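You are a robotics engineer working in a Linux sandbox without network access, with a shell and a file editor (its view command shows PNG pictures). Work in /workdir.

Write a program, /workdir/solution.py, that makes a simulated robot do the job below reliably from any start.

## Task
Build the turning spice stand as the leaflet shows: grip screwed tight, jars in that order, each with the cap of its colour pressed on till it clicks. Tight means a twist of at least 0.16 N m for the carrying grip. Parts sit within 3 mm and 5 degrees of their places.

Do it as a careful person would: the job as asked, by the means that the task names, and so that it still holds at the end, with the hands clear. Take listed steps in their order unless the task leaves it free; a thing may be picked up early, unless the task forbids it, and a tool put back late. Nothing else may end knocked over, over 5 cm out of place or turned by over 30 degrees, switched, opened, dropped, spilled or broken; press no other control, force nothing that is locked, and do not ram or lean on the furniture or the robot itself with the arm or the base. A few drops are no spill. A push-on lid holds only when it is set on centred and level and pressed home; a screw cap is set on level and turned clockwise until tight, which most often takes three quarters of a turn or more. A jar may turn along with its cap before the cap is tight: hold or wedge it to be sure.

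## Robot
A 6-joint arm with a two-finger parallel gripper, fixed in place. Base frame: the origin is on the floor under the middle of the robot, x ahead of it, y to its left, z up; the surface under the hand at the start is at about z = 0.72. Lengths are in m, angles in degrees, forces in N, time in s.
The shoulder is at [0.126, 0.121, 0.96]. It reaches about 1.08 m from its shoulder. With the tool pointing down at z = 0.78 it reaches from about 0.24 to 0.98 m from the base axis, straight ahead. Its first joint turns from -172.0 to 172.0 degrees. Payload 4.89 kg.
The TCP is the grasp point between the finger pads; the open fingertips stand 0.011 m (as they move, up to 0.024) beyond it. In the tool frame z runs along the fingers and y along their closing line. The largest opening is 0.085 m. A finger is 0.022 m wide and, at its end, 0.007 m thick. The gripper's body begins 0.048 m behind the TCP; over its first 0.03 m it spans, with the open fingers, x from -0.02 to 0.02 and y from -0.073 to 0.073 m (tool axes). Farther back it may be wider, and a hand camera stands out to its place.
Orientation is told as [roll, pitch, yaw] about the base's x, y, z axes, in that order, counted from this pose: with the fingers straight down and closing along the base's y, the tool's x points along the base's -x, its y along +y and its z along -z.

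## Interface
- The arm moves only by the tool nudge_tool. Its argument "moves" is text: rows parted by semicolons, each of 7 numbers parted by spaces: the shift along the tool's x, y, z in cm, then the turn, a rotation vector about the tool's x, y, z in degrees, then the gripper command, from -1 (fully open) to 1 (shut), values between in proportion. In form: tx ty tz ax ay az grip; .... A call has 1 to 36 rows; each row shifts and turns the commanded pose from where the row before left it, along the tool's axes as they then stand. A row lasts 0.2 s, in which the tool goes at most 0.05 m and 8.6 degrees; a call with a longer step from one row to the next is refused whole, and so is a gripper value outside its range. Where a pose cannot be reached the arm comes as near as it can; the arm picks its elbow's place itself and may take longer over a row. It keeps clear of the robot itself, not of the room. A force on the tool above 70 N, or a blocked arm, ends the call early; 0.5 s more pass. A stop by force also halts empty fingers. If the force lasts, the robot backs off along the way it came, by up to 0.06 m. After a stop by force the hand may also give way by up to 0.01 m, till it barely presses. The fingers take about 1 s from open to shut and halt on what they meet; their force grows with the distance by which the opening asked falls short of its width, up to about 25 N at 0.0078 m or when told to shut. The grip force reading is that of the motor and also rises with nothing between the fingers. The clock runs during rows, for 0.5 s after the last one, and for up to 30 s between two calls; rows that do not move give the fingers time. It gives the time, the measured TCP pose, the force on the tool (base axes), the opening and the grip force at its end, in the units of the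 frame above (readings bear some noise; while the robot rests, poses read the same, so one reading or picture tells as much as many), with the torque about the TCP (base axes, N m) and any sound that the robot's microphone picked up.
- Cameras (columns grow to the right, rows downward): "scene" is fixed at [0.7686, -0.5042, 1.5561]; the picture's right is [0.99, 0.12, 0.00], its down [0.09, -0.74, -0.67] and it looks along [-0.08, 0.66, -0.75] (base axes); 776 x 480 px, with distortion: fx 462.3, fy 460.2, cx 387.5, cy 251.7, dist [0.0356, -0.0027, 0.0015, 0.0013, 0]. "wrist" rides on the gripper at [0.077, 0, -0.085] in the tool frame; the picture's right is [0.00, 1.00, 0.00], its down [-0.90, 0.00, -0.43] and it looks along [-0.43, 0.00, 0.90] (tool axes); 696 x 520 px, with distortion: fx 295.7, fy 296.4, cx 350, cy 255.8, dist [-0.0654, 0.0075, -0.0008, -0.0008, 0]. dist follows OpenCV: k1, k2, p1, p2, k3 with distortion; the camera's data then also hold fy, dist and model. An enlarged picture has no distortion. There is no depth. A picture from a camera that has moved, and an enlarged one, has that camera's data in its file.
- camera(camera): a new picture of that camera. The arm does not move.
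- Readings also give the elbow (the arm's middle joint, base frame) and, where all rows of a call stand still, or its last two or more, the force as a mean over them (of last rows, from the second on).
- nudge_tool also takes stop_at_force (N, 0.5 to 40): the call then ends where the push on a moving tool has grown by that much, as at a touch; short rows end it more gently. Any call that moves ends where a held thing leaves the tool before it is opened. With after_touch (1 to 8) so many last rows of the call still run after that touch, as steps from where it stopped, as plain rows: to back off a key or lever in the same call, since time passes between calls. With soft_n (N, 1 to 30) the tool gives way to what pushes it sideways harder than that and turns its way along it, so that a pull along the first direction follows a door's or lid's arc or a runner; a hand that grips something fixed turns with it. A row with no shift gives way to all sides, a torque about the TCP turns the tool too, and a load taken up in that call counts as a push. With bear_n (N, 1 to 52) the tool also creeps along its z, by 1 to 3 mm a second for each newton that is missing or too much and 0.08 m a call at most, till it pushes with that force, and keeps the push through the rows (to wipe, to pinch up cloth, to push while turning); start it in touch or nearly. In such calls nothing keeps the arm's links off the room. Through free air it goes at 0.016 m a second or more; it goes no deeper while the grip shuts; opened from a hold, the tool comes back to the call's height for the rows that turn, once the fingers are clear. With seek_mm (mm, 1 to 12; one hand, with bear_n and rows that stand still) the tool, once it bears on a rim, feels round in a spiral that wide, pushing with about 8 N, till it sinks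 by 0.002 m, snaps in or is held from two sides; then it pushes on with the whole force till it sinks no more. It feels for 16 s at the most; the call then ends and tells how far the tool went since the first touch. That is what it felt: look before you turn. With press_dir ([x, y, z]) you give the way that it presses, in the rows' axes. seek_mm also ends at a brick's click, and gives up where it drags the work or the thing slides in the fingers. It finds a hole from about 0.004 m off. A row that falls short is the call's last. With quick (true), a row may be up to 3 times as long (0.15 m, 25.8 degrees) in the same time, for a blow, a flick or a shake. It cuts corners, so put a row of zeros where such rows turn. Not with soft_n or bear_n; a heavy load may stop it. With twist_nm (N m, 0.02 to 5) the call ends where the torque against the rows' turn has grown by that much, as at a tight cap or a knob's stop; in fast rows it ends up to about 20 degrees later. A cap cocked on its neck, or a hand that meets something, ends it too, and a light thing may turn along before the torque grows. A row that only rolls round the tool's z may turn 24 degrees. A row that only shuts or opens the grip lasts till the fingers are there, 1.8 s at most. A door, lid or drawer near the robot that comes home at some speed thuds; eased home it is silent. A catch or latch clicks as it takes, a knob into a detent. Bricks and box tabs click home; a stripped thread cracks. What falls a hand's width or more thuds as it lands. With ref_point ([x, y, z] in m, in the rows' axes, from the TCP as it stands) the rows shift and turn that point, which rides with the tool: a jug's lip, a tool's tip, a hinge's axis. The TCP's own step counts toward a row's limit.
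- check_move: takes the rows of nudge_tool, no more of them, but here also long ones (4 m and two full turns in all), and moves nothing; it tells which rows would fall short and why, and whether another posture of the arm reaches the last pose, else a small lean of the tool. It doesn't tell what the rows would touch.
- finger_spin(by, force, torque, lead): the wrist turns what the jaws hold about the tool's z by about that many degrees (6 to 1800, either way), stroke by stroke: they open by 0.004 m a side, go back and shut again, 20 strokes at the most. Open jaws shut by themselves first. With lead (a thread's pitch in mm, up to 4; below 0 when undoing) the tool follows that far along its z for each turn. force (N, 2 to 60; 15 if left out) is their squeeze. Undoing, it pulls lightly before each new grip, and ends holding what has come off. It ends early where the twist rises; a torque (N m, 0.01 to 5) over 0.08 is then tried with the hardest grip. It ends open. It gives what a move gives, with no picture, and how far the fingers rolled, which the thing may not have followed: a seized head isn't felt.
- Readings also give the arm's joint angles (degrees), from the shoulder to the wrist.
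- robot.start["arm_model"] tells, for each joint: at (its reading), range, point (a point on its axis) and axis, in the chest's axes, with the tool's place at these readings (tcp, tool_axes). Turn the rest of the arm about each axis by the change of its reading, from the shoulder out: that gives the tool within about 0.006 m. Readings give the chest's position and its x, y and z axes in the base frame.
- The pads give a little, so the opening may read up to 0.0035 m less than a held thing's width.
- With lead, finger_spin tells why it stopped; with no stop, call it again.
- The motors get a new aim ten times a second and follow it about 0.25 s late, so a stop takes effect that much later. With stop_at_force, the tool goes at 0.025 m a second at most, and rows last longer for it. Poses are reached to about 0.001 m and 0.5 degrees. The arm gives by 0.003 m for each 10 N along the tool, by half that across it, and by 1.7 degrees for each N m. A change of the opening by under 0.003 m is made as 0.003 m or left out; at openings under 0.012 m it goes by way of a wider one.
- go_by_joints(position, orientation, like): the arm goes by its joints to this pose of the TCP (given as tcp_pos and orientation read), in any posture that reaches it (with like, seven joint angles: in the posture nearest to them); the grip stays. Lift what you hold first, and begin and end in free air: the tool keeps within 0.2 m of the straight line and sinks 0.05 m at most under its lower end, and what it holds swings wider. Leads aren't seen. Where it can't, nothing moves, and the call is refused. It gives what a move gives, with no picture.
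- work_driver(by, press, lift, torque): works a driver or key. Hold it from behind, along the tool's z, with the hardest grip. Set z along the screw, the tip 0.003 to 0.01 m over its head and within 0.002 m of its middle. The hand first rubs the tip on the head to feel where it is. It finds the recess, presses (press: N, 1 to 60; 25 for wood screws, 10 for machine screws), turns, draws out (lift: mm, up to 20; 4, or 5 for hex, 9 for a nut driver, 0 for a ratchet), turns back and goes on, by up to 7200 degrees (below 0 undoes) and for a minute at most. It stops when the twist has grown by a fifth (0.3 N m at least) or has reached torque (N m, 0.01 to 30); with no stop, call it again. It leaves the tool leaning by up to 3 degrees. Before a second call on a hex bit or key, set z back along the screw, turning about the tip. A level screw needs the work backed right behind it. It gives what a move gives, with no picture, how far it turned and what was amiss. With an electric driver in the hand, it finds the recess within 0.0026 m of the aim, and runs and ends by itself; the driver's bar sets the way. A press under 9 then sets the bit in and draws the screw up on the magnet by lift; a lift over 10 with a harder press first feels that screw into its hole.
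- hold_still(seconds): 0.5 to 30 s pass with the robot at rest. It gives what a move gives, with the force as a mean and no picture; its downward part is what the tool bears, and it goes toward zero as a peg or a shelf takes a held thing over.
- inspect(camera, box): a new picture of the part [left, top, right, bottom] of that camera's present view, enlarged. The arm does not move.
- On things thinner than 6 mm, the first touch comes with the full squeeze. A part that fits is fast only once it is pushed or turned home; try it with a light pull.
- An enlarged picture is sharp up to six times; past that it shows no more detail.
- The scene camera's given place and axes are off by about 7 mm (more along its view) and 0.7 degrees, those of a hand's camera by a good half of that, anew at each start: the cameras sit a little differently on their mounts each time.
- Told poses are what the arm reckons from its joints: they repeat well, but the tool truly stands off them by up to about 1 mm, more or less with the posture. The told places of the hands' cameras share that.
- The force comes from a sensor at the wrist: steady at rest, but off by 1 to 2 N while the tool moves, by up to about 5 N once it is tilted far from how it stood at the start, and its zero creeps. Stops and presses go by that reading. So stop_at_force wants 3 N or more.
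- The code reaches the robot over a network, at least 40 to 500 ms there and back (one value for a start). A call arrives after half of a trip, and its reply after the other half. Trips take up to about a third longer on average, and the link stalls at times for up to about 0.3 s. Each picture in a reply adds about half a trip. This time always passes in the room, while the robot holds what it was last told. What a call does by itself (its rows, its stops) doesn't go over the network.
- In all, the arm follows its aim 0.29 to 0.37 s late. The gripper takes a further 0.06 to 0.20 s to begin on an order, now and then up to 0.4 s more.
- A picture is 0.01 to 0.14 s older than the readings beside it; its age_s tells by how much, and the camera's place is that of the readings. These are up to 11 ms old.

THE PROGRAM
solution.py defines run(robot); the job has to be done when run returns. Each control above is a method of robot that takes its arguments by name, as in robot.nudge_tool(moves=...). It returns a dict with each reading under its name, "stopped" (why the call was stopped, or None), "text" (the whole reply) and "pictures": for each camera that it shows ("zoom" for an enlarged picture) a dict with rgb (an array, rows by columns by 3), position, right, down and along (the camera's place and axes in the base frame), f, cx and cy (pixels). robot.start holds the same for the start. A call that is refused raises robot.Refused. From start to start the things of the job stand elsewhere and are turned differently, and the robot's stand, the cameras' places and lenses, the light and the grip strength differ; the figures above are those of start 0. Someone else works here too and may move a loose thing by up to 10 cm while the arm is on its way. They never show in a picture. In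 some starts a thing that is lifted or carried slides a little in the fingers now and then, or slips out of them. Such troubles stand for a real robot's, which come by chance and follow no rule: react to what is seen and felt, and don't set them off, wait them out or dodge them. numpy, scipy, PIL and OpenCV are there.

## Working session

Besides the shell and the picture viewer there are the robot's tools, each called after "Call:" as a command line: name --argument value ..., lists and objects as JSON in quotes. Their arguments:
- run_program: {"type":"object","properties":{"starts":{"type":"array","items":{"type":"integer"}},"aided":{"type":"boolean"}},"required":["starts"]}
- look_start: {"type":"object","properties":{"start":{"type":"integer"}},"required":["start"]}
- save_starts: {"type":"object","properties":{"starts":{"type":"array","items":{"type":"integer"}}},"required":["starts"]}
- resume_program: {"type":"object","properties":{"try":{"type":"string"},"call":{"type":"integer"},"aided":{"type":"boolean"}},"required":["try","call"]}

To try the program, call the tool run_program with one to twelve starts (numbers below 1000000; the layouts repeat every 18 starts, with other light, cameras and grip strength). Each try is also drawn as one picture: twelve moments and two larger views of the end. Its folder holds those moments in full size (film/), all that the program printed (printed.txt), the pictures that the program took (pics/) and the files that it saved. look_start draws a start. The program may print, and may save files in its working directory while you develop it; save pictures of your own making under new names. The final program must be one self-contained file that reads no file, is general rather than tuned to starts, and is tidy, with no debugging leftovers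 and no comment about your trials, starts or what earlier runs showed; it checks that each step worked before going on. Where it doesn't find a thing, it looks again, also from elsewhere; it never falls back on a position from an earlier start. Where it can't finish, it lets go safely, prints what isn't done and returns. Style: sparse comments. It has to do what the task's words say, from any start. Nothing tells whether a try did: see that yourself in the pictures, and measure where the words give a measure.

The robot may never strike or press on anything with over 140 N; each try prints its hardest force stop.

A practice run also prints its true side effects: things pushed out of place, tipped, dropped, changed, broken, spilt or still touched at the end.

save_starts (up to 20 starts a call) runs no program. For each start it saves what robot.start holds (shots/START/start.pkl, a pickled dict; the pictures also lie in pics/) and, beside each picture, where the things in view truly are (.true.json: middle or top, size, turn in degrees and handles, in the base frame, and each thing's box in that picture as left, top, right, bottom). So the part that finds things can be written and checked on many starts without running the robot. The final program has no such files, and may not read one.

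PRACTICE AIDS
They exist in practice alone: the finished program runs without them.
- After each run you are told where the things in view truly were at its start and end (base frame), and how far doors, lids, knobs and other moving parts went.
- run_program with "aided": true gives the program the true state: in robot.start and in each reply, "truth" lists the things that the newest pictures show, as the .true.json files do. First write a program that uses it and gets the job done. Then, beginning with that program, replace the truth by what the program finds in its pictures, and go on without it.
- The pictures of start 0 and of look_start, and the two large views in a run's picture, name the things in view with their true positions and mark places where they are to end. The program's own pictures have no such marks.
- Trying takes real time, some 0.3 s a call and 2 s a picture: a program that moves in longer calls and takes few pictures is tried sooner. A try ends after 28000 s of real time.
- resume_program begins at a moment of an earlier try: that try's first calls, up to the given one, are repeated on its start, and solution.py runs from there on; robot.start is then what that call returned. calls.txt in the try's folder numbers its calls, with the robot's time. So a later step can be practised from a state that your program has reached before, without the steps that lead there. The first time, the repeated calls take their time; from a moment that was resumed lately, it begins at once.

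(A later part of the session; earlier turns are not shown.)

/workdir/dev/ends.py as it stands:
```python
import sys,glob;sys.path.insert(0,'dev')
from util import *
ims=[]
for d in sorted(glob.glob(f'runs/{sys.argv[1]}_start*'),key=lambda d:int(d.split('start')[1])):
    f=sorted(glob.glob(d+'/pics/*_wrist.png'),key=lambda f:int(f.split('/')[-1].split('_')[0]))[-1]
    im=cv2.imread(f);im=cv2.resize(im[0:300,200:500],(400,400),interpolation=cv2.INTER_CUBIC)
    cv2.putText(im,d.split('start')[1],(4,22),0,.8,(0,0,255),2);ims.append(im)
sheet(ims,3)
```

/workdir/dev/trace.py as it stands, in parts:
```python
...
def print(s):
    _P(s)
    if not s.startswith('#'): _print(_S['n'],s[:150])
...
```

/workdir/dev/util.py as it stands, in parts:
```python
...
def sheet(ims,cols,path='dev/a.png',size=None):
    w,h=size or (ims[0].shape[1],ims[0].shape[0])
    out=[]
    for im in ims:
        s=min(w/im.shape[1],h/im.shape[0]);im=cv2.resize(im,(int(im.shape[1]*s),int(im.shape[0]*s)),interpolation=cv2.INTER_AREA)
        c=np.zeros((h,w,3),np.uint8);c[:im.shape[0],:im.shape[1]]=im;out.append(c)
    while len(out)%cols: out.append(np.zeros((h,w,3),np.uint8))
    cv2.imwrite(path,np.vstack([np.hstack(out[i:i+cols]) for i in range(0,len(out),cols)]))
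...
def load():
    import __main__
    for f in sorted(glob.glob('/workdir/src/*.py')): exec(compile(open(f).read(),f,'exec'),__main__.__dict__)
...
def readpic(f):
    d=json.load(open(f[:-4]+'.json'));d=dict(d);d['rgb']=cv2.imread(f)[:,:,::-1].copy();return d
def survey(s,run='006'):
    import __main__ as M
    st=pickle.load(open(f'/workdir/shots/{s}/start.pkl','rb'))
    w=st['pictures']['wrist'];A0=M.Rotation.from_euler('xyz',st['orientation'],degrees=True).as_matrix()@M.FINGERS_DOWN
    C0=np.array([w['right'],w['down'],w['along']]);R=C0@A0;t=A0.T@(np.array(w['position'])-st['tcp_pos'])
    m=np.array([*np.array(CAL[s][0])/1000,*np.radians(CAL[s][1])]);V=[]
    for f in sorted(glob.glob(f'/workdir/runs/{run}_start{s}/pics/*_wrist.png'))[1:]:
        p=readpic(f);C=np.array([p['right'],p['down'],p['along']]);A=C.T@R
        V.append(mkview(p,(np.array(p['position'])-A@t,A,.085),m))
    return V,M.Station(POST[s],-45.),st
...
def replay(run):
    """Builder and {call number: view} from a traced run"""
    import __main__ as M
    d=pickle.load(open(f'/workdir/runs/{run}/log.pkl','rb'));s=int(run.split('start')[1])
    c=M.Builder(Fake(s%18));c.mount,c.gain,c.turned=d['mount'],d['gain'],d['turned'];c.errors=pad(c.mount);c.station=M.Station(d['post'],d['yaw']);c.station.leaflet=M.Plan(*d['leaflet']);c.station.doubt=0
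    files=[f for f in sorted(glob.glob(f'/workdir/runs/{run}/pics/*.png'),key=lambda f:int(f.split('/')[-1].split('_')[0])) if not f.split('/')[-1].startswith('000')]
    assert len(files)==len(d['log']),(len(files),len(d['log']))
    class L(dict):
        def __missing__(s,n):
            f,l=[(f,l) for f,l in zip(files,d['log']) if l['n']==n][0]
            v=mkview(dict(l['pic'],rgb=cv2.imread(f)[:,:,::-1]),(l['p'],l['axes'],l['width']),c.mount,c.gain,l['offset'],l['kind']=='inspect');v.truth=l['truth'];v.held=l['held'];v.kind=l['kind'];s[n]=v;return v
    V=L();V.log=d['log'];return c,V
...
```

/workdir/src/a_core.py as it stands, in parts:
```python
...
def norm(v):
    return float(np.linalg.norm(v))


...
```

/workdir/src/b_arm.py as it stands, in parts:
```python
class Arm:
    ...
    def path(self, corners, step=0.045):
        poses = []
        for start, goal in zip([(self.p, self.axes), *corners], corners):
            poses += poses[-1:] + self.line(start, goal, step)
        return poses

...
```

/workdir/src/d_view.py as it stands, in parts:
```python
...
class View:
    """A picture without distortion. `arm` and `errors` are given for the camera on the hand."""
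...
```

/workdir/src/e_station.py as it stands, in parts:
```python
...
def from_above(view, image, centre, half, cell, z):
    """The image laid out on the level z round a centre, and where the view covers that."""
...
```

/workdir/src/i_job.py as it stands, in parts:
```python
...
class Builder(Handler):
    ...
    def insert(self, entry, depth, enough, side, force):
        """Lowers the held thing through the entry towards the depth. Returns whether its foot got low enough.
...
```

View /workdir/dev/a.png

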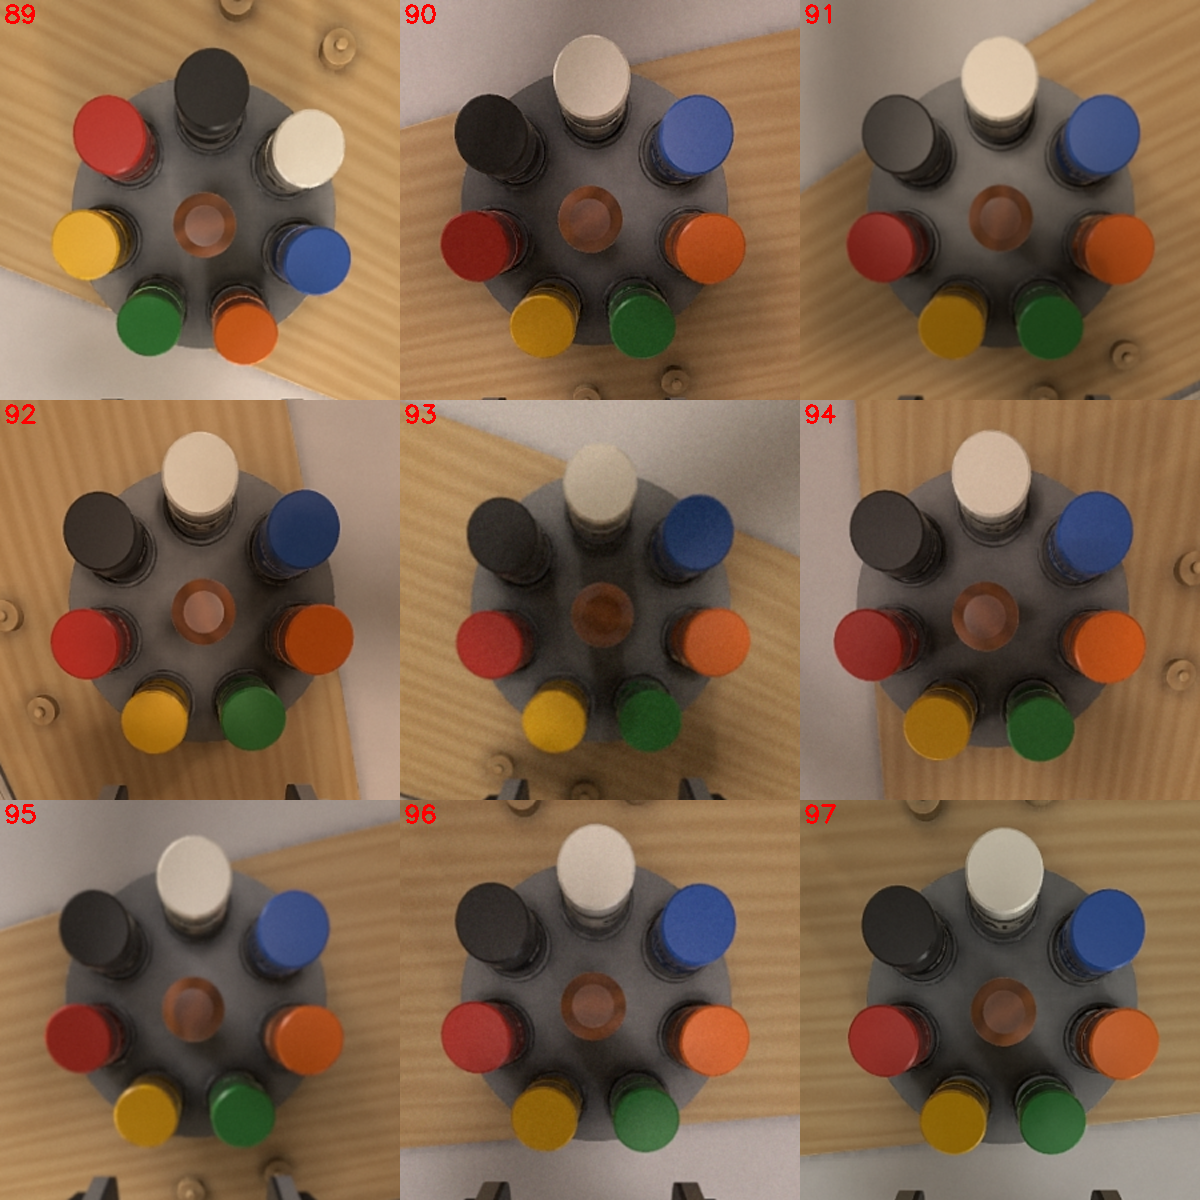

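Call:
run_program --starts '[98,99,100,101,102,103,104,105,106]'

```text
start 98: the program ran to its end; ended at 1746 s after 842 calls; force stops 0; side effects: none; picture: runs/025_start98/film.png
truly, at the start (base frame, m): bearing washer middle [0.694, 0.482, 0.742], turned -45.0 degrees; ball ring middle [0.754, 0.421, 0.743], turned -45.0 degrees; bearing washer middle [0.55, 0.642, 0.742], turned -45.0 degrees; turntable middle [0.358, 0.498, 0.748], turned -26.0 degrees; brass collar middle [0.344, 0.733, 0.736], turned 145.0 degrees; salt jar middle [0.875, 0.194, 0.758], turned -45.0 degrees; pepper jar middle [0.967, 0.256, 0.758], turned -65.0 degrees; chilli jar middle [0.826, 0.257, 0.758], turned -101.0 degrees; curry jar middle [0.821, 0.388, 0.758], turned 33.0 degrees; thyme jar middle [0.754, 0.289, 0.758], turned -48.0 degrees; ginger jar middle [0.974, 0.065, 0.754], turned 14.0 degrees; toothpick jar middle [1.015, 0.147, 0.758], turned 41.0 degrees; carrying grip middle [0.557, 0.827, 0.735], turned -3.0 degrees; white jar cap middle [0.791, 0.163, 0.736], turned -45.0 degrees; black jar cap middle [0.678, 0.187, 0.736], turned 130.0 degrees; red jar cap middle [0.858, -0.045, 0.732], turned -78.0 degrees
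truly, at the end (base frame, m): turntable middle [0.609, 0.34, 0.78], turned -32.0 degrees; brass collar middle [0.609, 0.34, 0.808], turned -158.0 degrees; salt jar middle [0.557, 0.392, 0.798], turned 175.0 degrees; pepper jar middle [0.537, 0.332, 0.798], turned 59.0 degrees; chilli jar middle [0.57, 0.278, 0.798], turned -152.0 degrees; curry jar middle [0.633, 0.27, 0.798], turned -127.0 degrees; thyme jar middle [0.678, 0.314, 0.798], turned 47.0 degrees; ginger jar middle [0.672, 0.379, 0.798], turned 41.0 degrees; toothpick jar middle [0.618, 0.412, 0.798], turned 152.0 degrees; carrying grip middle [0.609, 0.34, 0.856], turned 48.0 degrees; white jar cap middle [0.557, 0.392, 0.828], turned -79.0 degrees; black jar cap middle [0.537, 0.332, 0.828], turned 107.0 degrees; red jar cap middle [0.57, 0.278, 0.828], turned 33.0 degrees; yellow jar cap middle [0.633, 0.27, 0.828], turned -146.0 degrees; green jar cap middle [0.678, 0.314, 0.828], turned 126.0 degrees; orange jar cap middle [0.672, 0.379, 0.828], turned 74.0 degrees
Trying again: the fingers missed the turntable.
Trying again: the arm did not get through (stopped in row 5: the held thing left the tool; the commanded pose is now the measured one).
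Trying again: the arm did not get through (stopped in row 8: the held thing left the tool; the commanded pose is now the measured one).
Trying again: the arm did not get through (stopped in row 5: the held thing left the tool; the commanded pose is now the measured one).
The spice stand is built.

start 99: the program ran to its end; ended at 1081 s after 645 calls; force stops 0; side effects: none; picture: runs/025_start99/film.png
truly, at the start (base frame, m): bearing washer middle [0.729, 0.305, 0.742], turned -45.0 degrees; ball ring middle [0.789, 0.245, 0.743], turned -45.0 degrees; bearing washer middle [0.585, 0.465, 0.742], turned -45.0 degrees; turntable middle [0.362, 0.441, 0.748], turned -41.0 degrees; brass collar middle [0.517, 0.621, 0.733], turned -33.0 degrees; salt jar middle [1.009, -0.111, 0.754], turned -138.0 degrees; pepper jar middle [1.091, -0.066, 0.741], turned 42.0 degrees; chilli jar middle [0.858, 0.088, 0.758], turned -150.0 degrees; curry jar middle [0.883, 0.151, 0.758], turned -45.0 degrees; thyme jar middle [0.833, 0.185, 0.758], turned -45.0 degrees; ginger jar middle [0.882, -0.036, 0.758], turned -50.0 degrees; toothpick jar middle [0.985, 0.104, 0.758], turned 70.0 degrees; carrying grip middle [0.544, 0.575, 0.741], turned 33.0 degrees; white jar cap middle [0.752, -0.035, 0.736], turned 141.0 degrees; black jar cap middle [0.444, 0.219, 0.736], turned 78.0 degrees; red jar cap middle [0.699, -0.122, 0.728], turned -22.0 degrees
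truly, at the end (base frame, m): turntable middle [0.643, 0.164, 0.78], turned -89.0 degrees; brass collar middle [0.643, 0.164, 0.808], turned 127.0 degrees; salt jar middle [0.71, 0.133, 0.798], turned -112.0 degrees; pepper jar middle [0.71, 0.196, 0.798], turned -29.0 degrees; chilli jar middle [0.659, 0.236, 0.798], turned 156.0 degrees; curry jar middle [0.597, 0.22, 0.798], turned -61.0 degrees; thyme jar middle [0.571, 0.162, 0.798], turned -78.0 degrees; ginger jar middle [0.598, 0.106, 0.798], turned -166.0 degrees; toothpick jar middle [0.661, 0.092, 0.798], turned 90.0 degrees; carrying grip middle [0.644, 0.163, 0.856], turned 42.0 degrees; white jar cap middle [0.71, 0.133, 0.828], turned 94.0 degrees; black jar cap middle [0.71, 0.196, 0.828], turned -150.0 degrees; red jar cap middle [0.659, 0.236, 0.828], turned -48.0 degrees; yellow jar cap middle [0.597, 0.22, 0.828], turned 8.0 degrees; green jar cap middle [0.571, 0.162, 0.828], turned -31.0 degrees; orange jar cap middle [0.598, 0.107, 0.828], turned 41.0 degrees
The spice stand is built.

start 100: the program ran to its end; ended at 1341 s after 655 calls; force stops 0; side effects: none; picture: runs/025_start100/film.png
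truly, at the start (base frame, m): bearing washer middle [0.764, 0.482, 0.742], turned -45.0 degrees; ball ring middle [0.824, 0.421, 0.743], turned -45.0 degrees; bearing washer middle [0.621, 0.642, 0.742], turned -45.0 degrees; turntable middle [0.389, 0.502, 0.748], turned 12.0 degrees; brass collar middle [0.479, 0.811, 0.736], turned 131.0 degrees; salt jar middle [0.902, 0.243, 0.758], turned 129.0 degrees; pepper jar middle [0.989, 0.337, 0.758], turned -33.0 degrees; chilli jar middle [1.03, 0.182, 0.758], turned -109.0 degrees; curry jar middle [0.896, 0.323, 0.758], turned 137.0 degrees; thyme jar middle [0.839, 0.301, 0.758], turned -45.0 degrees; ginger jar middle [1.111, 0.08, 0.741], turned -133.0 degrees; toothpick jar middle [1.056, 0.264, 0.758], turned -33.0 degrees; carrying grip middle [0.482, 0.739, 0.743], turned -152.0 degrees; white jar cap middle [0.732, 0.065, 0.728], turned -56.0 degrees; black jar cap middle [0.703, 0.151, 0.733], turned 40.0 degrees; red jar cap middle [0.873, 0.121, 0.736], turned 67.0 degrees
truly, at the end (base frame, m): turntable middle [0.679, 0.34, 0.78], turned -22.0 degrees; brass collar middle [0.679, 0.341, 0.808], turned -106.0 degrees; salt jar middle [0.715, 0.276, 0.798], turned 161.0 degrees; pepper jar middle [0.752, 0.329, 0.798], turned -132.0 degrees; chilli jar middle [0.735, 0.39, 0.798], turned -146.0 degrees; curry jar middle [0.676, 0.414, 0.798], turned 83.0 degrees; thyme jar middle [0.619, 0.383, 0.798], turned -113.0 degrees; ginger jar middle [0.609, 0.32, 0.798], turned 122.0 degrees; toothpick jar middle [0.651, 0.272, 0.798], turned -151.0 degrees; carrying grip middle [0.68, 0.34, 0.856], turned -142.0 degrees; white jar cap middle [0.715, 0.276, 0.828], turned -80.0 degrees; black jar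 cap middle [0.752, 0.329, 0.828], turned -12.0 degrees; red jar cap middle [0.735, 0.39, 0.828], turned 34.0 degrees; yellow jar cap middle [0.676, 0.414, 0.828], turned -128.0 degrees; green jar cap middle [0.619, 0.383, 0.828], turned 115.0 degrees; orange jar cap middle [0.609, 0.32, 0.828], turned 139.0 degrees
The spice stand is built.

start 101: the program ran to its end; ended at 1380 s after 631 calls; force stops 0; side effects: none; picture: runs/025_start101/film.png
truly, at the start (base frame, m): bearing washer middle [0.729, 0.305, 0.742], turned -45.0 degrees; ball ring middle [0.789, 0.245, 0.743], turned -45.0 degrees; bearing washer middle [0.585, 0.465, 0.742], turned -45.0 degrees; turntable middle [0.391, 0.322, 0.748], turned 132.0 degrees; brass collar middle [0.431, 0.521, 0.736], turned 61.0 degrees; salt jar middle [0.95, -0.02, 0.758], turned -62.0 degrees; pepper jar middle [1.057, 0.011, 0.758], turned -68.0 degrees; chilli jar middle [0.835, 0.002, 0.758], turned 137.0 degrees; curry jar middle [0.871, 0.184, 0.758], turned -174.0 degrees; thyme jar middle [0.648, 0.349, 0.758], turned 113.0 degrees; ginger jar middle [0.993, -0.092, 0.758], turned 62.0 degrees; toothpick jar middle [0.924, 0.107, 0.758], turned -84.0 degrees; carrying grip middle [0.411, 0.579, 0.743], turned 154.0 degrees; white jar cap middle [0.756, -0.037, 0.736], turned -145.0 degrees; black jar cap middle [0.533, 0.249, 0.736], turned -11.0 degrees; red jar cap middle [0.68, -0.113, 0.728], turned 135.0 degrees
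truly, at the end (base frame, m): turntable middle [0.644, 0.163, 0.78], turned 97.0 degrees; brass collar middle [0.644, 0.163, 0.808], turned 7.0 degrees; salt jar middle [0.717, 0.171, 0.798], turned -16.0 degrees; pepper jar middle [0.682, 0.226, 0.798], turned -60.0 degrees; chilli jar middle [0.619, 0.231, 0.798], turned -40.0 degrees; curry jar middle [0.576, 0.186, 0.798], turned 126.0 degrees; thyme jar middle [0.583, 0.124, 0.798], turned 44.0 degrees; ginger jar middle [0.636, 0.09, 0.798], turned -18.0 degrees; toothpick jar middle [0.697, 0.112, 0.798], turned 68.0 degrees; carrying grip middle [0.644, 0.164, 0.856], turned -153.0 degrees; white jar cap middle [0.717, 0.171, 0.828], turned -137.0 degrees; black jar cap middle [0.682, 0.226, 0.828], turned -123.0 degrees; red jar cap middle [0.619, 0.231, 0.828], turned 106.0 degrees; yellow jar cap middle [0.575, 0.186, 0.828], turned 159.0 degrees; green jar cap middle [0.583, 0.124, 0.828], turned 171.0 degrees; orange jar cap middle [0.636, 0.09, 0.828], turned -155.0 degrees
Trying again: the arm did not get through (stopped in row 8: the held thing left the tool; the commanded pose is now the measured one).
Trying again: the orange cap is not to be seen in the fingers.
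The spice stand is built.

start 102: the program ran to its end; ended at 1093 s after 594 calls; force stops 0; side effects: none; picture: runs/025_start102/film.png
truly, at the start (base frame, m): bearing washer middle [0.552, 0.411, 0.742], turned -45.0 degrees; ball ring middle [0.612, 0.351, 0.743], turned -45.0 degrees; bearing washer middle [0.409, 0.571, 0.742], turned -45.0 degrees; turntable middle [0.215, 0.485, 0.748], turned 151.0 degrees; brass collar middle [0.271, 0.642, 0.736], turned -118.0 degrees; salt jar middle [0.755, 0.102, 0.758], turned -75.0 degrees; pepper jar middle [0.906, 0.13, 0.758], turned 31.0 degrees; chilli jar middle [0.683, 0.129, 0.758], turned -108.0 degrees; curry jar middle [0.71, 0.29, 0.758], turned -20.0 degrees; thyme jar middle [0.626, 0.231, 0.758], turned -45.0 degrees; ginger jar middle [0.77, 0.2, 0.758], turned -135.0 degrees; toothpick jar middle [0.848, -0.016, 0.741], turned -130.0 degrees; carrying grip middle [0.309, 0.863, 0.735], turned 93.0 degrees; white jar cap middle [0.554, -0.054, 0.728], turned -73.0 degrees; black jar cap middle [0.381, 0.097, 0.728], turned 82.0 degrees; red jar cap middle [0.628, 0.017, 0.736], turned -45.0 degrees
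truly, at the end (base frame, m): turntable middle [0.468, 0.27, 0.78], turned 103.0 degrees; brass collar middle [0.468, 0.27, 0.808], turned -173.0 degrees; salt jar middle [0.412, 0.225, 0.798], turned -178.0 degrees; pepper jar middle [0.468, 0.196, 0.798], turned -124.0 degrees; chilli jar middle [0.525, 0.224, 0.798], turned -135.0 degrees; curry jar middle [0.539, 0.287, 0.798], turned -162.0 degrees; thyme jar middle [0.499, 0.337, 0.798], turned -8.0 degrees; ginger jar middle [0.436, 0.336, 0.798], turned 106.0 degrees; toothpick jar middle [0.397, 0.287, 0.798], turned 91.0 degrees; carrying grip middle [0.467, 0.269, 0.856], turned 114.0 degrees; white jar cap middle [0.412, 0.225, 0.828], turned -72.0 degrees; black jar cap middle [0.468, 0.196, 0.828], turned 60.0 degrees; red jar cap middle [0.525, 0.224, 0.828], turned 105.0 degrees; yellow jar cap middle [0.539, 0.287, 0.828], turned -119.0 degrees; green jar cap middle [0.499, 0.337, 0.828], turned -84.0 degrees; orange jar cap middle [0.436, 0.336, 0.828], turned -106.0 degrees
The spice stand is built.

start 103: the program ran to its end; ended at 1097 s after 619 calls; force stops 0; side effects: none; picture: runs/025_start103/film.png
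truly, at the start (base frame, m): bearing washer middle [0.729, 0.446, 0.742], turned -45.0 degrees; ball ring middle [0.789, 0.386, 0.743], turned -45.0 degrees; bearing washer middle [0.585, 0.607, 0.742], turned -45.0 degrees; turntable middle [0.321, 0.553, 0.748], turned 139.0 degrees; brass collar middle [0.568, 0.709, 0.733], turned 165.0 degrees; salt jar middle [1.087, 0.245, 0.747], turned 141.0 degrees; pepper jar middle [0.942, 0.296, 0.758], turned 47.0 degrees; chilli jar middle [0.879, 0.147, 0.758], turned -154.0 degrees; curry jar middle [0.631, 0.511, 0.758], turned -127.0 degrees; thyme jar middle [0.799, 0.239, 0.758], turned 40.0 degrees; ginger jar middle [0.959, 0.209, 0.758], turned -167.0 degrees; toothpick jar middle [1.047, 0.115, 0.758], turned 42.0 degrees; carrying grip middle [0.386, 0.714, 0.743], turned -8.0 degrees; white jar cap middle [0.811, -0.075, 0.728], turned -87.0 degrees; black jar cap middle [0.581, 0.12, 0.728], turned -131.0 degrees; red jar cap middle [0.933, 0.024, 0.736], turned -53.0 degrees
truly, at the end (base frame, m): turntable middle [0.644, 0.305, 0.78], turned 98.0 degrees; brass collar middle [0.644, 0.305, 0.808], turned 5.0 degrees; salt jar middle [0.64, 0.232, 0.798], turned 67.0 degrees; pepper jar middle [0.698, 0.255, 0.798], turned -28.0 degrees; chilli jar middle [0.718, 0.316, 0.798], turned 60.0 degrees; curry jar middle [0.681, 0.369, 0.798], turned -109.0 degrees; ginger jar middle [0.574, 0.327, 0.798], turned 66.0 degrees; toothpick jar middle [0.583, 0.264, 0.798], turned -91.0 degrees; carrying grip middle [0.644, 0.305, 0.856], turned 22.0 degrees; white jar cap middle [0.64, 0.232, 0.828], turned -92.0 degrees; black jar cap middle [0.698, 0.255, 0.828], turned -164.0 degrees; red jar cap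 middle [0.718, 0.316, 0.828], turned -116.0 degrees; yellow jar cap middle [0.681, 0.369, 0.828], turned -88.0 degrees; orange jar cap middle [0.574, 0.327, 0.828], turned 3.0 degrees; blue jar cap middle [0.583, 0.264, 0.828], turned -120.0 degrees; spice parts board middle [0.665, 0.369, 0.733], turned -45.0 degrees
The spice stand is built.

start 104: the program ran to its end; ended at 1390 s after 767 calls; force stops 0; side effects: none; picture: runs/025_start104/film.png
truly, at the start (base frame, m): bearing washer middle [0.658, 0.376, 0.742], turned -45.0 degrees; ball ring middle [0.718, 0.316, 0.743], turned -45.0 degrees; bearing washer middle [0.515, 0.536, 0.742], turned -45.0 degrees; turntable middle [0.336, 0.446, 0.748], turned -68.0 degrees; brass collar middle [0.373, 0.711, 0.736], turned -2.0 degrees; salt jar middle [0.875, 0.193, 0.758], turned -30.0 degrees; pepper jar middle [0.6, -0.005, 0.75], turned -148.0 degrees; chilli jar middle [0.796, 0.171, 0.758], turned 164.0 degrees; curry jar middle [0.81, 0.271, 0.758], turned 42.0 degrees; thyme jar middle [0.699, 0.15, 0.758], turned -122.0 degrees; ginger jar middle [0.973, 0.057, 0.758], turned 155.0 degrees; toothpick jar middle [0.91, 0.014, 0.758], turned -141.0 degrees; carrying grip middle [0.445, 0.578, 0.743], turned 46.0 degrees; white jar cap middle [0.755, 0.057, 0.736], turned -45.0 degrees; black jar cap middle [0.449, 0.068, 0.728], turned -60.0 degrees; red jar cap middle [0.746, -0.074, 0.736], turned -180.0 degrees
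truly, at the end (base frame, m): turntable middle [0.574, 0.234, 0.78], turned -32.0 degrees; brass collar middle [0.574, 0.234, 0.808], turned -131.0 degrees; salt jar middle [0.501, 0.226, 0.798], turned 61.0 degrees; pepper jar middle [0.535, 0.173, 0.798], turned -174.0 degrees; chilli jar middle [0.599, 0.165, 0.798], turned 158.0 degrees; thyme jar middle [0.635, 0.275, 0.798], turned 116.0 degrees; ginger jar middle [0.582, 0.307, 0.798], turned 166.0 degrees; toothpick jar middle [0.522, 0.285, 0.798], turned 49.0 degrees; carrying grip middle [0.574, 0.234, 0.856], turned 47.0 degrees; white jar cap middle [0.501, 0.226, 0.828], turned -71.0 degrees; black jar cap middle [0.535, 0.173, 0.828], turned -85.0 degrees; red jar cap middle [0.599, 0.165, 0.828], turned 163.0 degrees; yellow jar cap middle [0.643, 0.211, 0.828], turned 75.0 degrees; green jar cap middle [0.635, 0.275, 0.828], turned 100.0 degrees; orange jar cap middle [0.582, 0.307, 0.828], turned -170.0 degrees; blue jar cap middle [0.522, 0.285, 0.828], turned -117.0 degrees
Trying again: the arm did not get through (stopped in row 5: the held thing left the tool; the commanded pose is now the measured one).
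Trying again: the arm did not get through (stopped in row 15: the held thing left the tool; the commanded pose is now the measured one).
Trying again: the arm did not get through (stopped in row 6: the held thing left the tool; the commanded pose is now the measured one).
The spice stand is built.

start 105: the program ran to its end; ended at 1259 s after 670 calls; force stops 0; side effects: none; picture: runs/025_start105/film.png
truly, at the start (base frame, m): bearing washer middle [0.658, 0.376, 0.742], turned -45.0 degrees; ball ring middle [0.718, 0.316, 0.743], turned -45.0 degrees; bearing washer middle [0.515, 0.536, 0.742], turned -45.0 degrees; turntable middle [0.314, 0.428, 0.748], turned -79.0 degrees; brass collar middle [0.449, 0.701, 0.728], turned -35.0 degrees; salt jar middle [0.81, 0.117, 0.758], turned 144.0 degrees; pepper jar middle [0.899, 0.174, 0.758], turned 45.0 degrees; chilli jar middle [0.997, 0.075, 0.758], turned 9.0 degrees; curry jar middle [0.536, 0.368, 0.758], turned -108.0 degrees; thyme jar middle [0.597, 0.475, 0.758], turned -60.0 degrees; ginger jar middle [0.915, 0.053, 0.758], turned -70.0 degrees; toothpick jar middle [0.969, -0.043, 0.741], turned -130.0 degrees; carrying grip middle [0.486, 0.61, 0.743], turned -83.0 degrees; white jar cap middle [0.755, 0.057, 0.736], turned -45.0 degrees; black jar cap middle [0.486, 0.315, 0.736], turned 152.0 degrees; red jar cap middle [0.803, -0.121, 0.736], turned -133.0 degrees
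truly, at the end (base frame, m): turntable middle [0.573, 0.235, 0.78], turned -70.0 degrees; salt jar middle [0.551, 0.165, 0.798], turned -151.0 degrees; pepper jar middle [0.612, 0.172, 0.798], turned -46.0 degrees; chilli jar middle [0.646, 0.227, 0.798], turned -72.0 degrees; curry jar middle [0.626, 0.287, 0.798], turned 158.0 degrees; thyme jar middle [0.565, 0.307, 0.798], turned -123.0 degrees; ginger jar middle [0.512, 0.273, 0.798], turned 179.0 degrees; toothpick jar middle [0.504, 0.21, 0.798], turned 147.0 degrees; carrying grip middle [0.573, 0.234, 0.856], turned 30.0 degrees; white jar cap middle [0.551, 0.165, 0.828], turned -73.0 degrees; black jar cap middle [0.612, 0.172, 0.828], turned 109.0 degrees; red jar cap middle [0.647, 0.227, 0.828], turned 171.0 degrees; yellow jar cap middle [0.626, 0.286, 0.828], turned -12.0 degrees; green jar cap middle [0.565, 0.307, 0.828], turned 164.0 degrees; orange jar cap middle [0.512, 0.273, 0.828], turned -70.0 degrees; blue jar cap middle [0.504, 0.21, 0.828], turned 22.0 degrees
Trying again: the arm did not get through (stopped in row 6: the held thing left the tool; the commanded pose is now the measured one).
The spice stand is built.

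start 106: the program ran to its end; ended at 1270 s after 700 calls; force stops 0; side effects: none; picture: runs/025_start106/film.png
truly, at the start (base frame, m): bearing washer middle [0.729, 0.376, 0.742], turned -45.0 degrees; ball ring middle [0.789, 0.316, 0.743], turned -45.0 degrees; bearing washer middle [0.585, 0.536, 0.742], turned -45.0 degrees; turntable middle [0.33, 0.46, 0.748], turned 144.0 degrees; brass collar middle [0.452, 0.676, 0.736], turned -37.0 degrees; salt jar middle [0.931, 0.089, 0.758], turned 46.0 degrees; pepper jar middle [0.98, 0.281, 0.741], turned 143.0 degrees; chilli jar middle [0.884, 0.132, 0.758], turned -20.0 degrees; curry jar middle [0.85, 0.27, 0.758], turned -103.0 degrees; thyme jar middle [0.643, 0.473, 0.758], turned -37.0 degrees; ginger jar middle [1.075, -0.025, 0.741], turned 49.0 degrees; toothpick jar middle [1.027, 0.113, 0.758], turned -157.0 degrees; carrying grip middle [0.605, 0.605, 0.738], turned 42.0 degrees; white jar cap middle [0.814, -0.009, 0.736], turned -134.0 degrees; black jar cap middle [0.677, 0.064, 0.736], turned -91.0 degrees; red jar cap middle [0.696, -0.026, 0.728], turned -4.0 degrees
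truly, at the end (base frame, m): turntable middle [0.645, 0.235, 0.78], turned 125.0 degrees; brass collar middle [0.645, 0.234, 0.808], turned -157.0 degrees; salt jar middle [0.572, 0.222, 0.798], turned 101.0 degrees; pepper jar middle [0.609, 0.17, 0.798], turned -15.0 degrees; chilli jar middle [0.673, 0.166, 0.798], turned -55.0 degrees; curry jar middle [0.715, 0.214, 0.798], turned -153.0 degrees; thyme jar middle [0.704, 0.277, 0.798], turned -118.0 degrees; ginger jar middle [0.649, 0.308, 0.798], turned -31.0 degrees; toothpick jar middle [0.59, 0.283, 0.798], turned -16.0 degrees; carrying grip middle [0.644, 0.234, 0.856], turned -124.0 degrees; white jar cap middle [0.572, 0.222, 0.828], turned -156.0 degrees; black jar cap middle [0.609, 0.17, 0.828], turned 3.0 degrees; red jar cap middle [0.673, 0.166, 0.828], turned 109.0 degrees; yellow jar cap middle [0.715, 0.214, 0.828], turned -3.0 degrees; green jar cap middle [0.704, 0.277, 0.828], turned 80.0 degrees; orange jar cap middle [0.649, 0.308, 0.828], turned -80.0 degrees
Trying again: the fingers missed the turntable.
The spice stand is built.
```

```bash
cd /workdir; python3 dev/ends.py 025; cp dev/a.png dev/ends025.png; grep -c "left the tool" runs/02[45]_start*/printed.txt | grep -v ":0"; for s in 98 106; do echo == $s; ls runs/025_start$s/pics/*.png | sed 's/.*\///' | sed -n '36,56p' | tr '\n' ' '; echo; awk '$1>=118 && $1<=150 {printf "%s:%s:%s ",$1,$2,$4}' runs/025_start$s/calls.txt; echo; done
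```

```text
runs/024_start92/printed.txt:2
runs/024_start93/printed.txt:1
runs/024_start94/printed.txt:1
runs/024_start95/printed.txt:2
runs/024_start97/printed.txt:2
runs/025_start101/printed.txt:1
runs/025_start104/printed.txt:3
runs/025_start105/printed.txt:1
runs/025_start98/printed.txt:3
== 98
147_wrist.png 150_wrist.png 154_zoom.png 163_wrist.png 166_wrist.png 169_wrist.png 172_wrist.png 177_wrist.png 180_wrist.png 184_wrist.png 187_wrist.png 190_wrist.png 193_wrist.png 197_wrist.png 200_wrist.png 203_wrist.png 207_zoom.png 213_zoom.png 223_wrist.png 226_wrist.png 229_wrist.png 
118:228.4:nudge_tool 119:229.8:nudge_tool 120:231.2:nudge_tool 121:231.8:check_move 122:233.5:nudge_tool 123:233.9:camera 124:234.7:check_move 125:236.9:nudge_tool 126:237.3:camera 127:238.5:check_move 128:241.4:nudge_tool 129:241.8:inspect 130:243.2:nudge_tool 131:246.2:nudge_tool 132:248.4:nudge_tool 133:250.6:nudge_tool 134:252.6:nudge_tool 135:253.2:check_move 136:256.4:nudge_tool 137:256.8:camera 138:257.6:check_move 139:259.8:nudge_tool 140:260.2:camera 141:261.0:check_move 142:263.0:nudge_tool 143:263.3:camera 144:264.1:check_move 145:267.2:nudge_tool 146:267.7:camera 147:268.4:check_move 148:276.6:nudge_tool 149:277.8:nudge_tool 150:278.2:camera 
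== 106
145_wrist.png 148_wrist.png 152_zoom.png 161_wrist.png 164_wrist.png 167_wrist.png 170_wrist.png 175_wrist.png 179_wrist.png 183_wrist.png 186_wrist.png 189_wrist.png 193_wrist.png 196_wrist.png 199_wrist.png 202_wrist.png 206_zoom.png 212_zoom.png 222_wrist.png 225_wrist.png 229_wrist.png 
118:191.8:nudge_tool 119:193.0:nudge_tool 120:194.2:nudge_tool 121:194.5:check_move 122:196.1:nudge_tool 123:196.2:camera 124:196.7:check_move 125:198.7:nudge_tool 126:198.9:camera 127:199.7:check_move 128:202.9:nudge_tool 129:203.0:inspect 130:204.1:nudge_tool 131:206.9:nudge_tool 132:208.5:nudge_tool 133:210.3:nudge_tool 134:212.1:nudge_tool 135:212.5:check_move 136:215.7:nudge_tool 137:215.8:camera 138:216.3:check_move 139:218.3:nudge_tool 140:218.4:camera 141:218.8:check_move 142:220.6:nudge_tool 143:220.8:camera 144:221.2:check_move 145:224.1:nudge_tool 146:224.3:camera 147:224.7:check_move 148:232.7:nudge_tool 149:234.3:nudge_tool 150:234.5:camera 
```

View /workdir/dev/ends025.png

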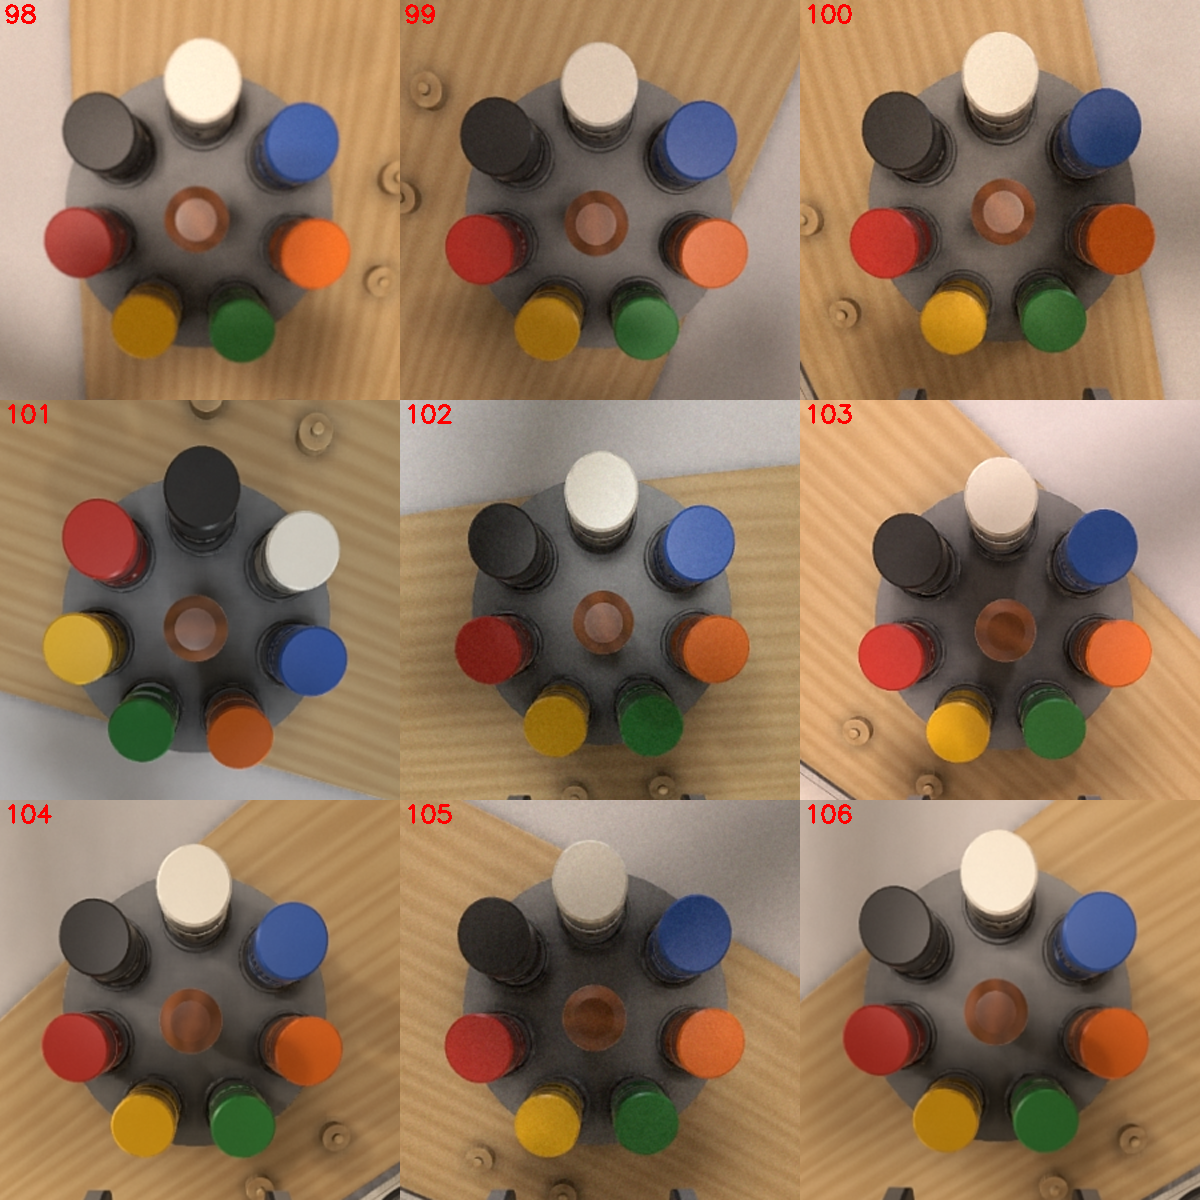

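```bash
cd /workdir; cat > dev/t56.py <<'E'
import sys,glob;sys.path.insert(0,'dev')
from util import *
load()
def pics(run): return sorted(glob.glob(f'runs/{run}/pics/*.png'),key=lambda f:int(f.split('/')[-1].split('_')[0]))
def num(f): return int(f.split('/')[-1].split('_')[0])
def tag(im,s): im=np.ascontiguousarray(im);cv2.putText(im,s,(4,22),0,.65,(0,0,255),2);return im
ims=[]
for run,c,z in (('025_start98',np.array([.358,.498,.736]),154),('025_start106',np.array([.33,.46,.736]),152)):
    F=[f for f in pics(run) if 'wrist' in f]
    for lo,hi,name in ((30,z,'before'),(z,z+53,'after')):
        f=min([f for f in F if lo<num(f)<hi],key=lambda f:norm(np.array(json.load(open(f[:-4]+'.json'))['position'])[:2]-c[:2]))
        v=View(readpic(f));im,ok,_=from_above(v,v.rgb,c,.2,.001,.736);im=im[:,:,::-1].copy();cv2.circle(im,(200,200),101,(255,255,0),1)
        ims.append(tag(im,f'{run[9:]} {name} #{num(f)}'))
    f=[f for f in pics(run) if num(f)==z][0];ims.append(tag(cv2.resize(cv2.imread(f),(535,400))[:,68:468],f'{run[9:]} last look #{z}'))
sheet(ims,3,size=(400,400))
for run in ('025_start101','025_start105'):
    print(run,' '.join(f.split('/')[-1][:-4].replace('_wrist','w').replace('_zoom','z') for f in pics(run) if num(f)>200))
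E
python3 dev/t56.py; grep -n finger_spin runs/025_start105/calls.txt
```

```text
025_start101 201w 205w 208w 211w 215z 222z 229z 236z 248w 251w 254w 257z 264z 265z 273w 277w 280w 283w 286z 293z 300z 306z 307z 316w 319z 325z 326z 335w 338z 344z 345z 354w 357z 365w 369w 372w 375w 379w 383w 386w 390w 393w 396w 399w 402w 405w 409z 415z 416z 424w 427w 431w 434w 437z 443z 450z 457z 458z 466w 469z 475z 476z 485w 488z 495z 496z 505w 509z 515z 518z 525w 528w 531w 534w 539w 543w 546w 549w 552w 555w 558w 561w 564w 568z 574z 575z 584w 587z 593z 594z 604w 607z 613z 614z 623w 626z 633z 634z 643w 646z 652z 653z 662w 665z 672z 673z 682w 685w
025_start105 207z 216w 220w 223w 226w 230w 233w 236w 239w 242w 246w 249w 252z 262w 265w 268w 272w 276w 279w 283w 286w 289w 292w 295w 298w 302w 306z 312z 324w 327w 330w 333w 336w 339w 343z 349z 356w 359w 362w 366z 372z 379z 386z 387z 395w 398z 404z 406z 414w 417w 420w 423w 426z 433z 434z 442w 445z 453z 454z 462w 466w 469w 472w 475z 482z 489z 496z 497z 505w 509w 512w 515w 518z 524z 525z 533w 536z 543z 544z 552w 555z 561z 562z 572w 575w 578w 581w 584z 590z 591z 600w 603z 610z 611z 620w 623w 626w 629w 632z 639z 640z 649w 652w 655w 658w 661z 668z 669z 679w 682z 688z 689z 698w 701z 707z 708z 718w 721w
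279:279 561.4 s finger_spin
280:280 599.1 s finger_spin
```

View /workdir/dev/a.png

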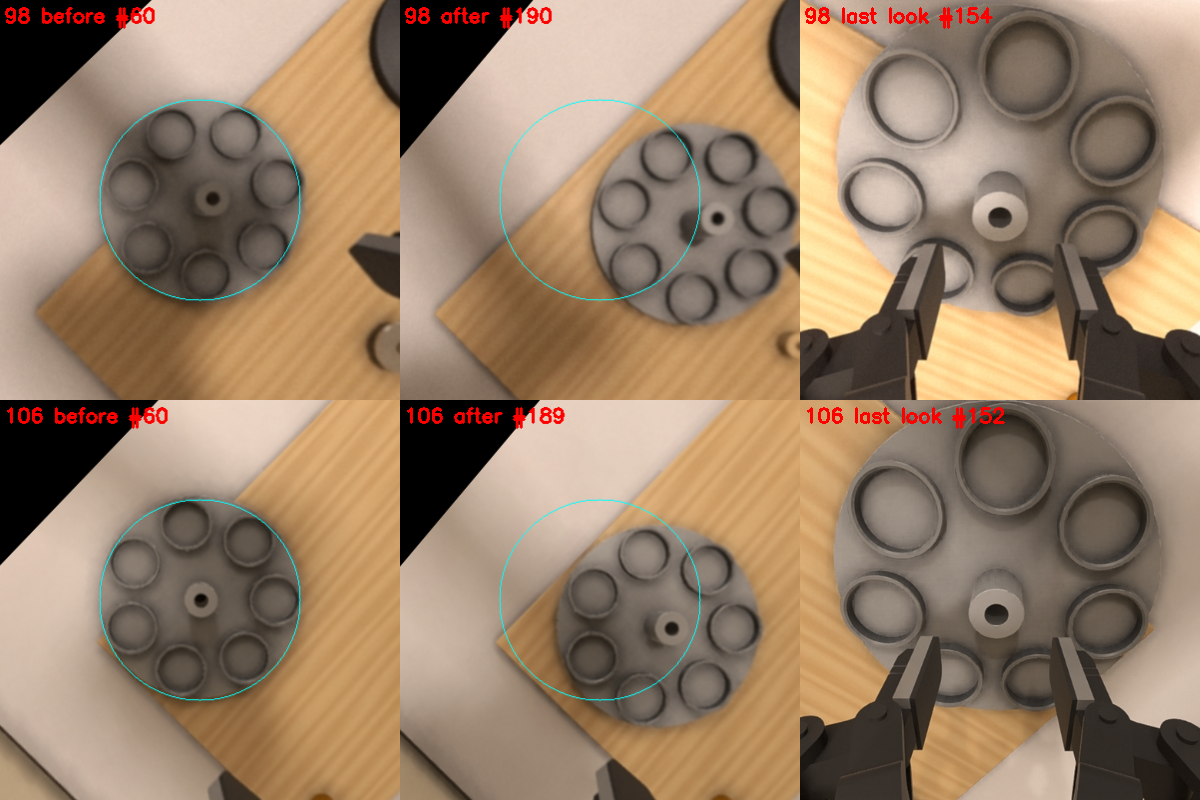

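```bash
cd /workdir; cat > dev/t57.py <<'E'
import sys,glob;sys.path.insert(0,'dev')
from util import *
ims=[]
for run,n in (('101',509),('101',515),('101',518),('101',568),('101',574),('105',333)):
    f=glob.glob(f'runs/025_start{run}/pics/{n}_*.png')[0];im=cv2.imread(f)
    if run=='105': im=cv2.resize(im[60:320,176:524],(696,520),interpolation=cv2.INTER_CUBIC)
    im=cv2.resize(im,(440,330));cv2.putText(im,f'{run} #{n}',(4,22),0,.65,(0,0,255),2);ims.append(im)
sheet(ims,3)
E
python3 dev/t57.py; for d in runs/02[45]_start*; do cmp -s $d/solution.py solution.py || echo differs $d; done; md5sum solution.py; grep -c "" solution.py; grep -n "truth\|pickle\|open(" solution.py
```

```text
e080a6627b4cd01368b106a0c5091657  solution.py
1926
```

View /workdir/dev/a.png

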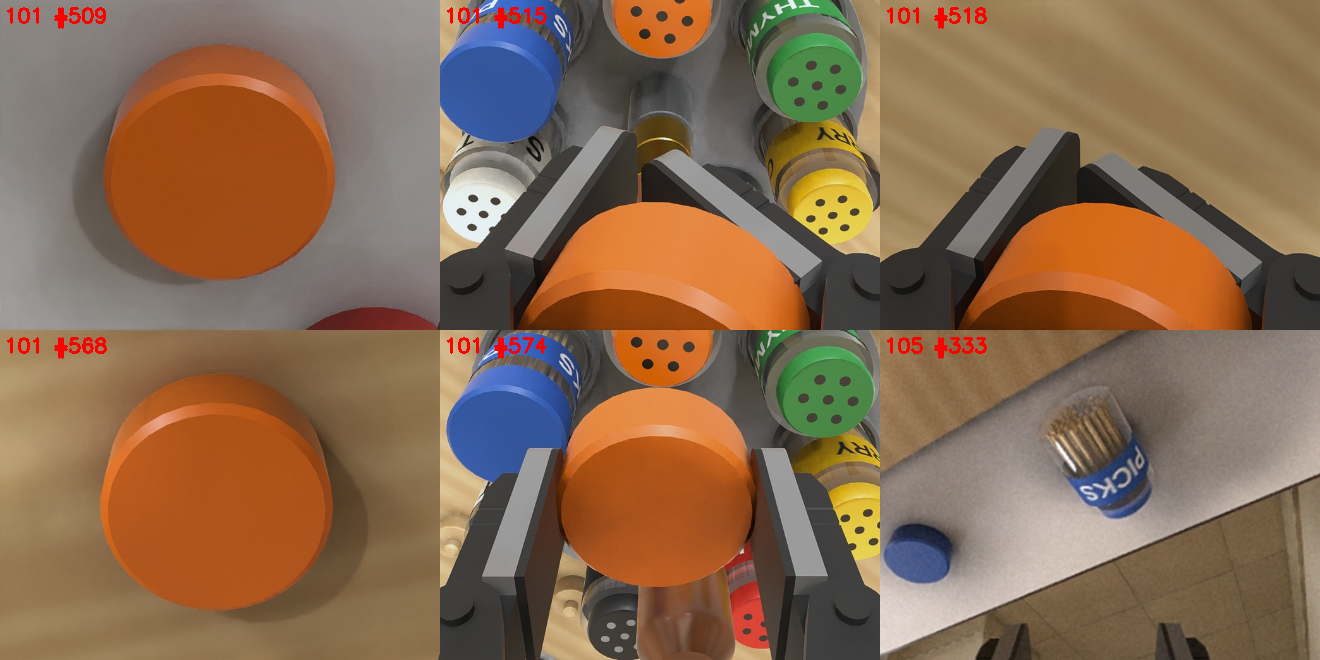

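View /workdir/runs/025_start105/pics/327_wrist.png

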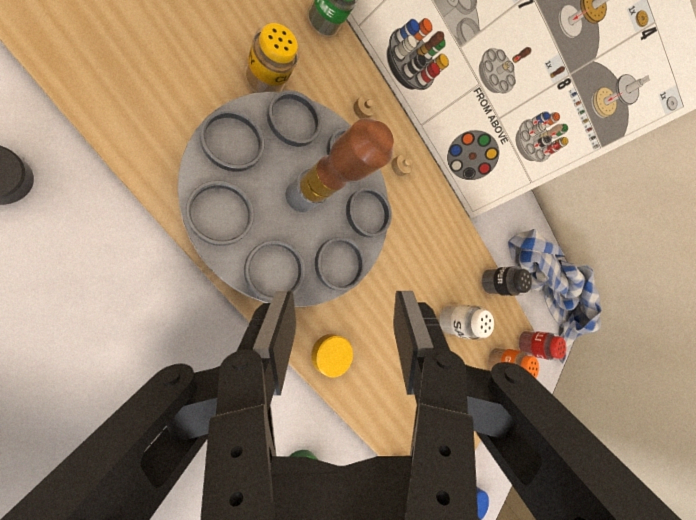

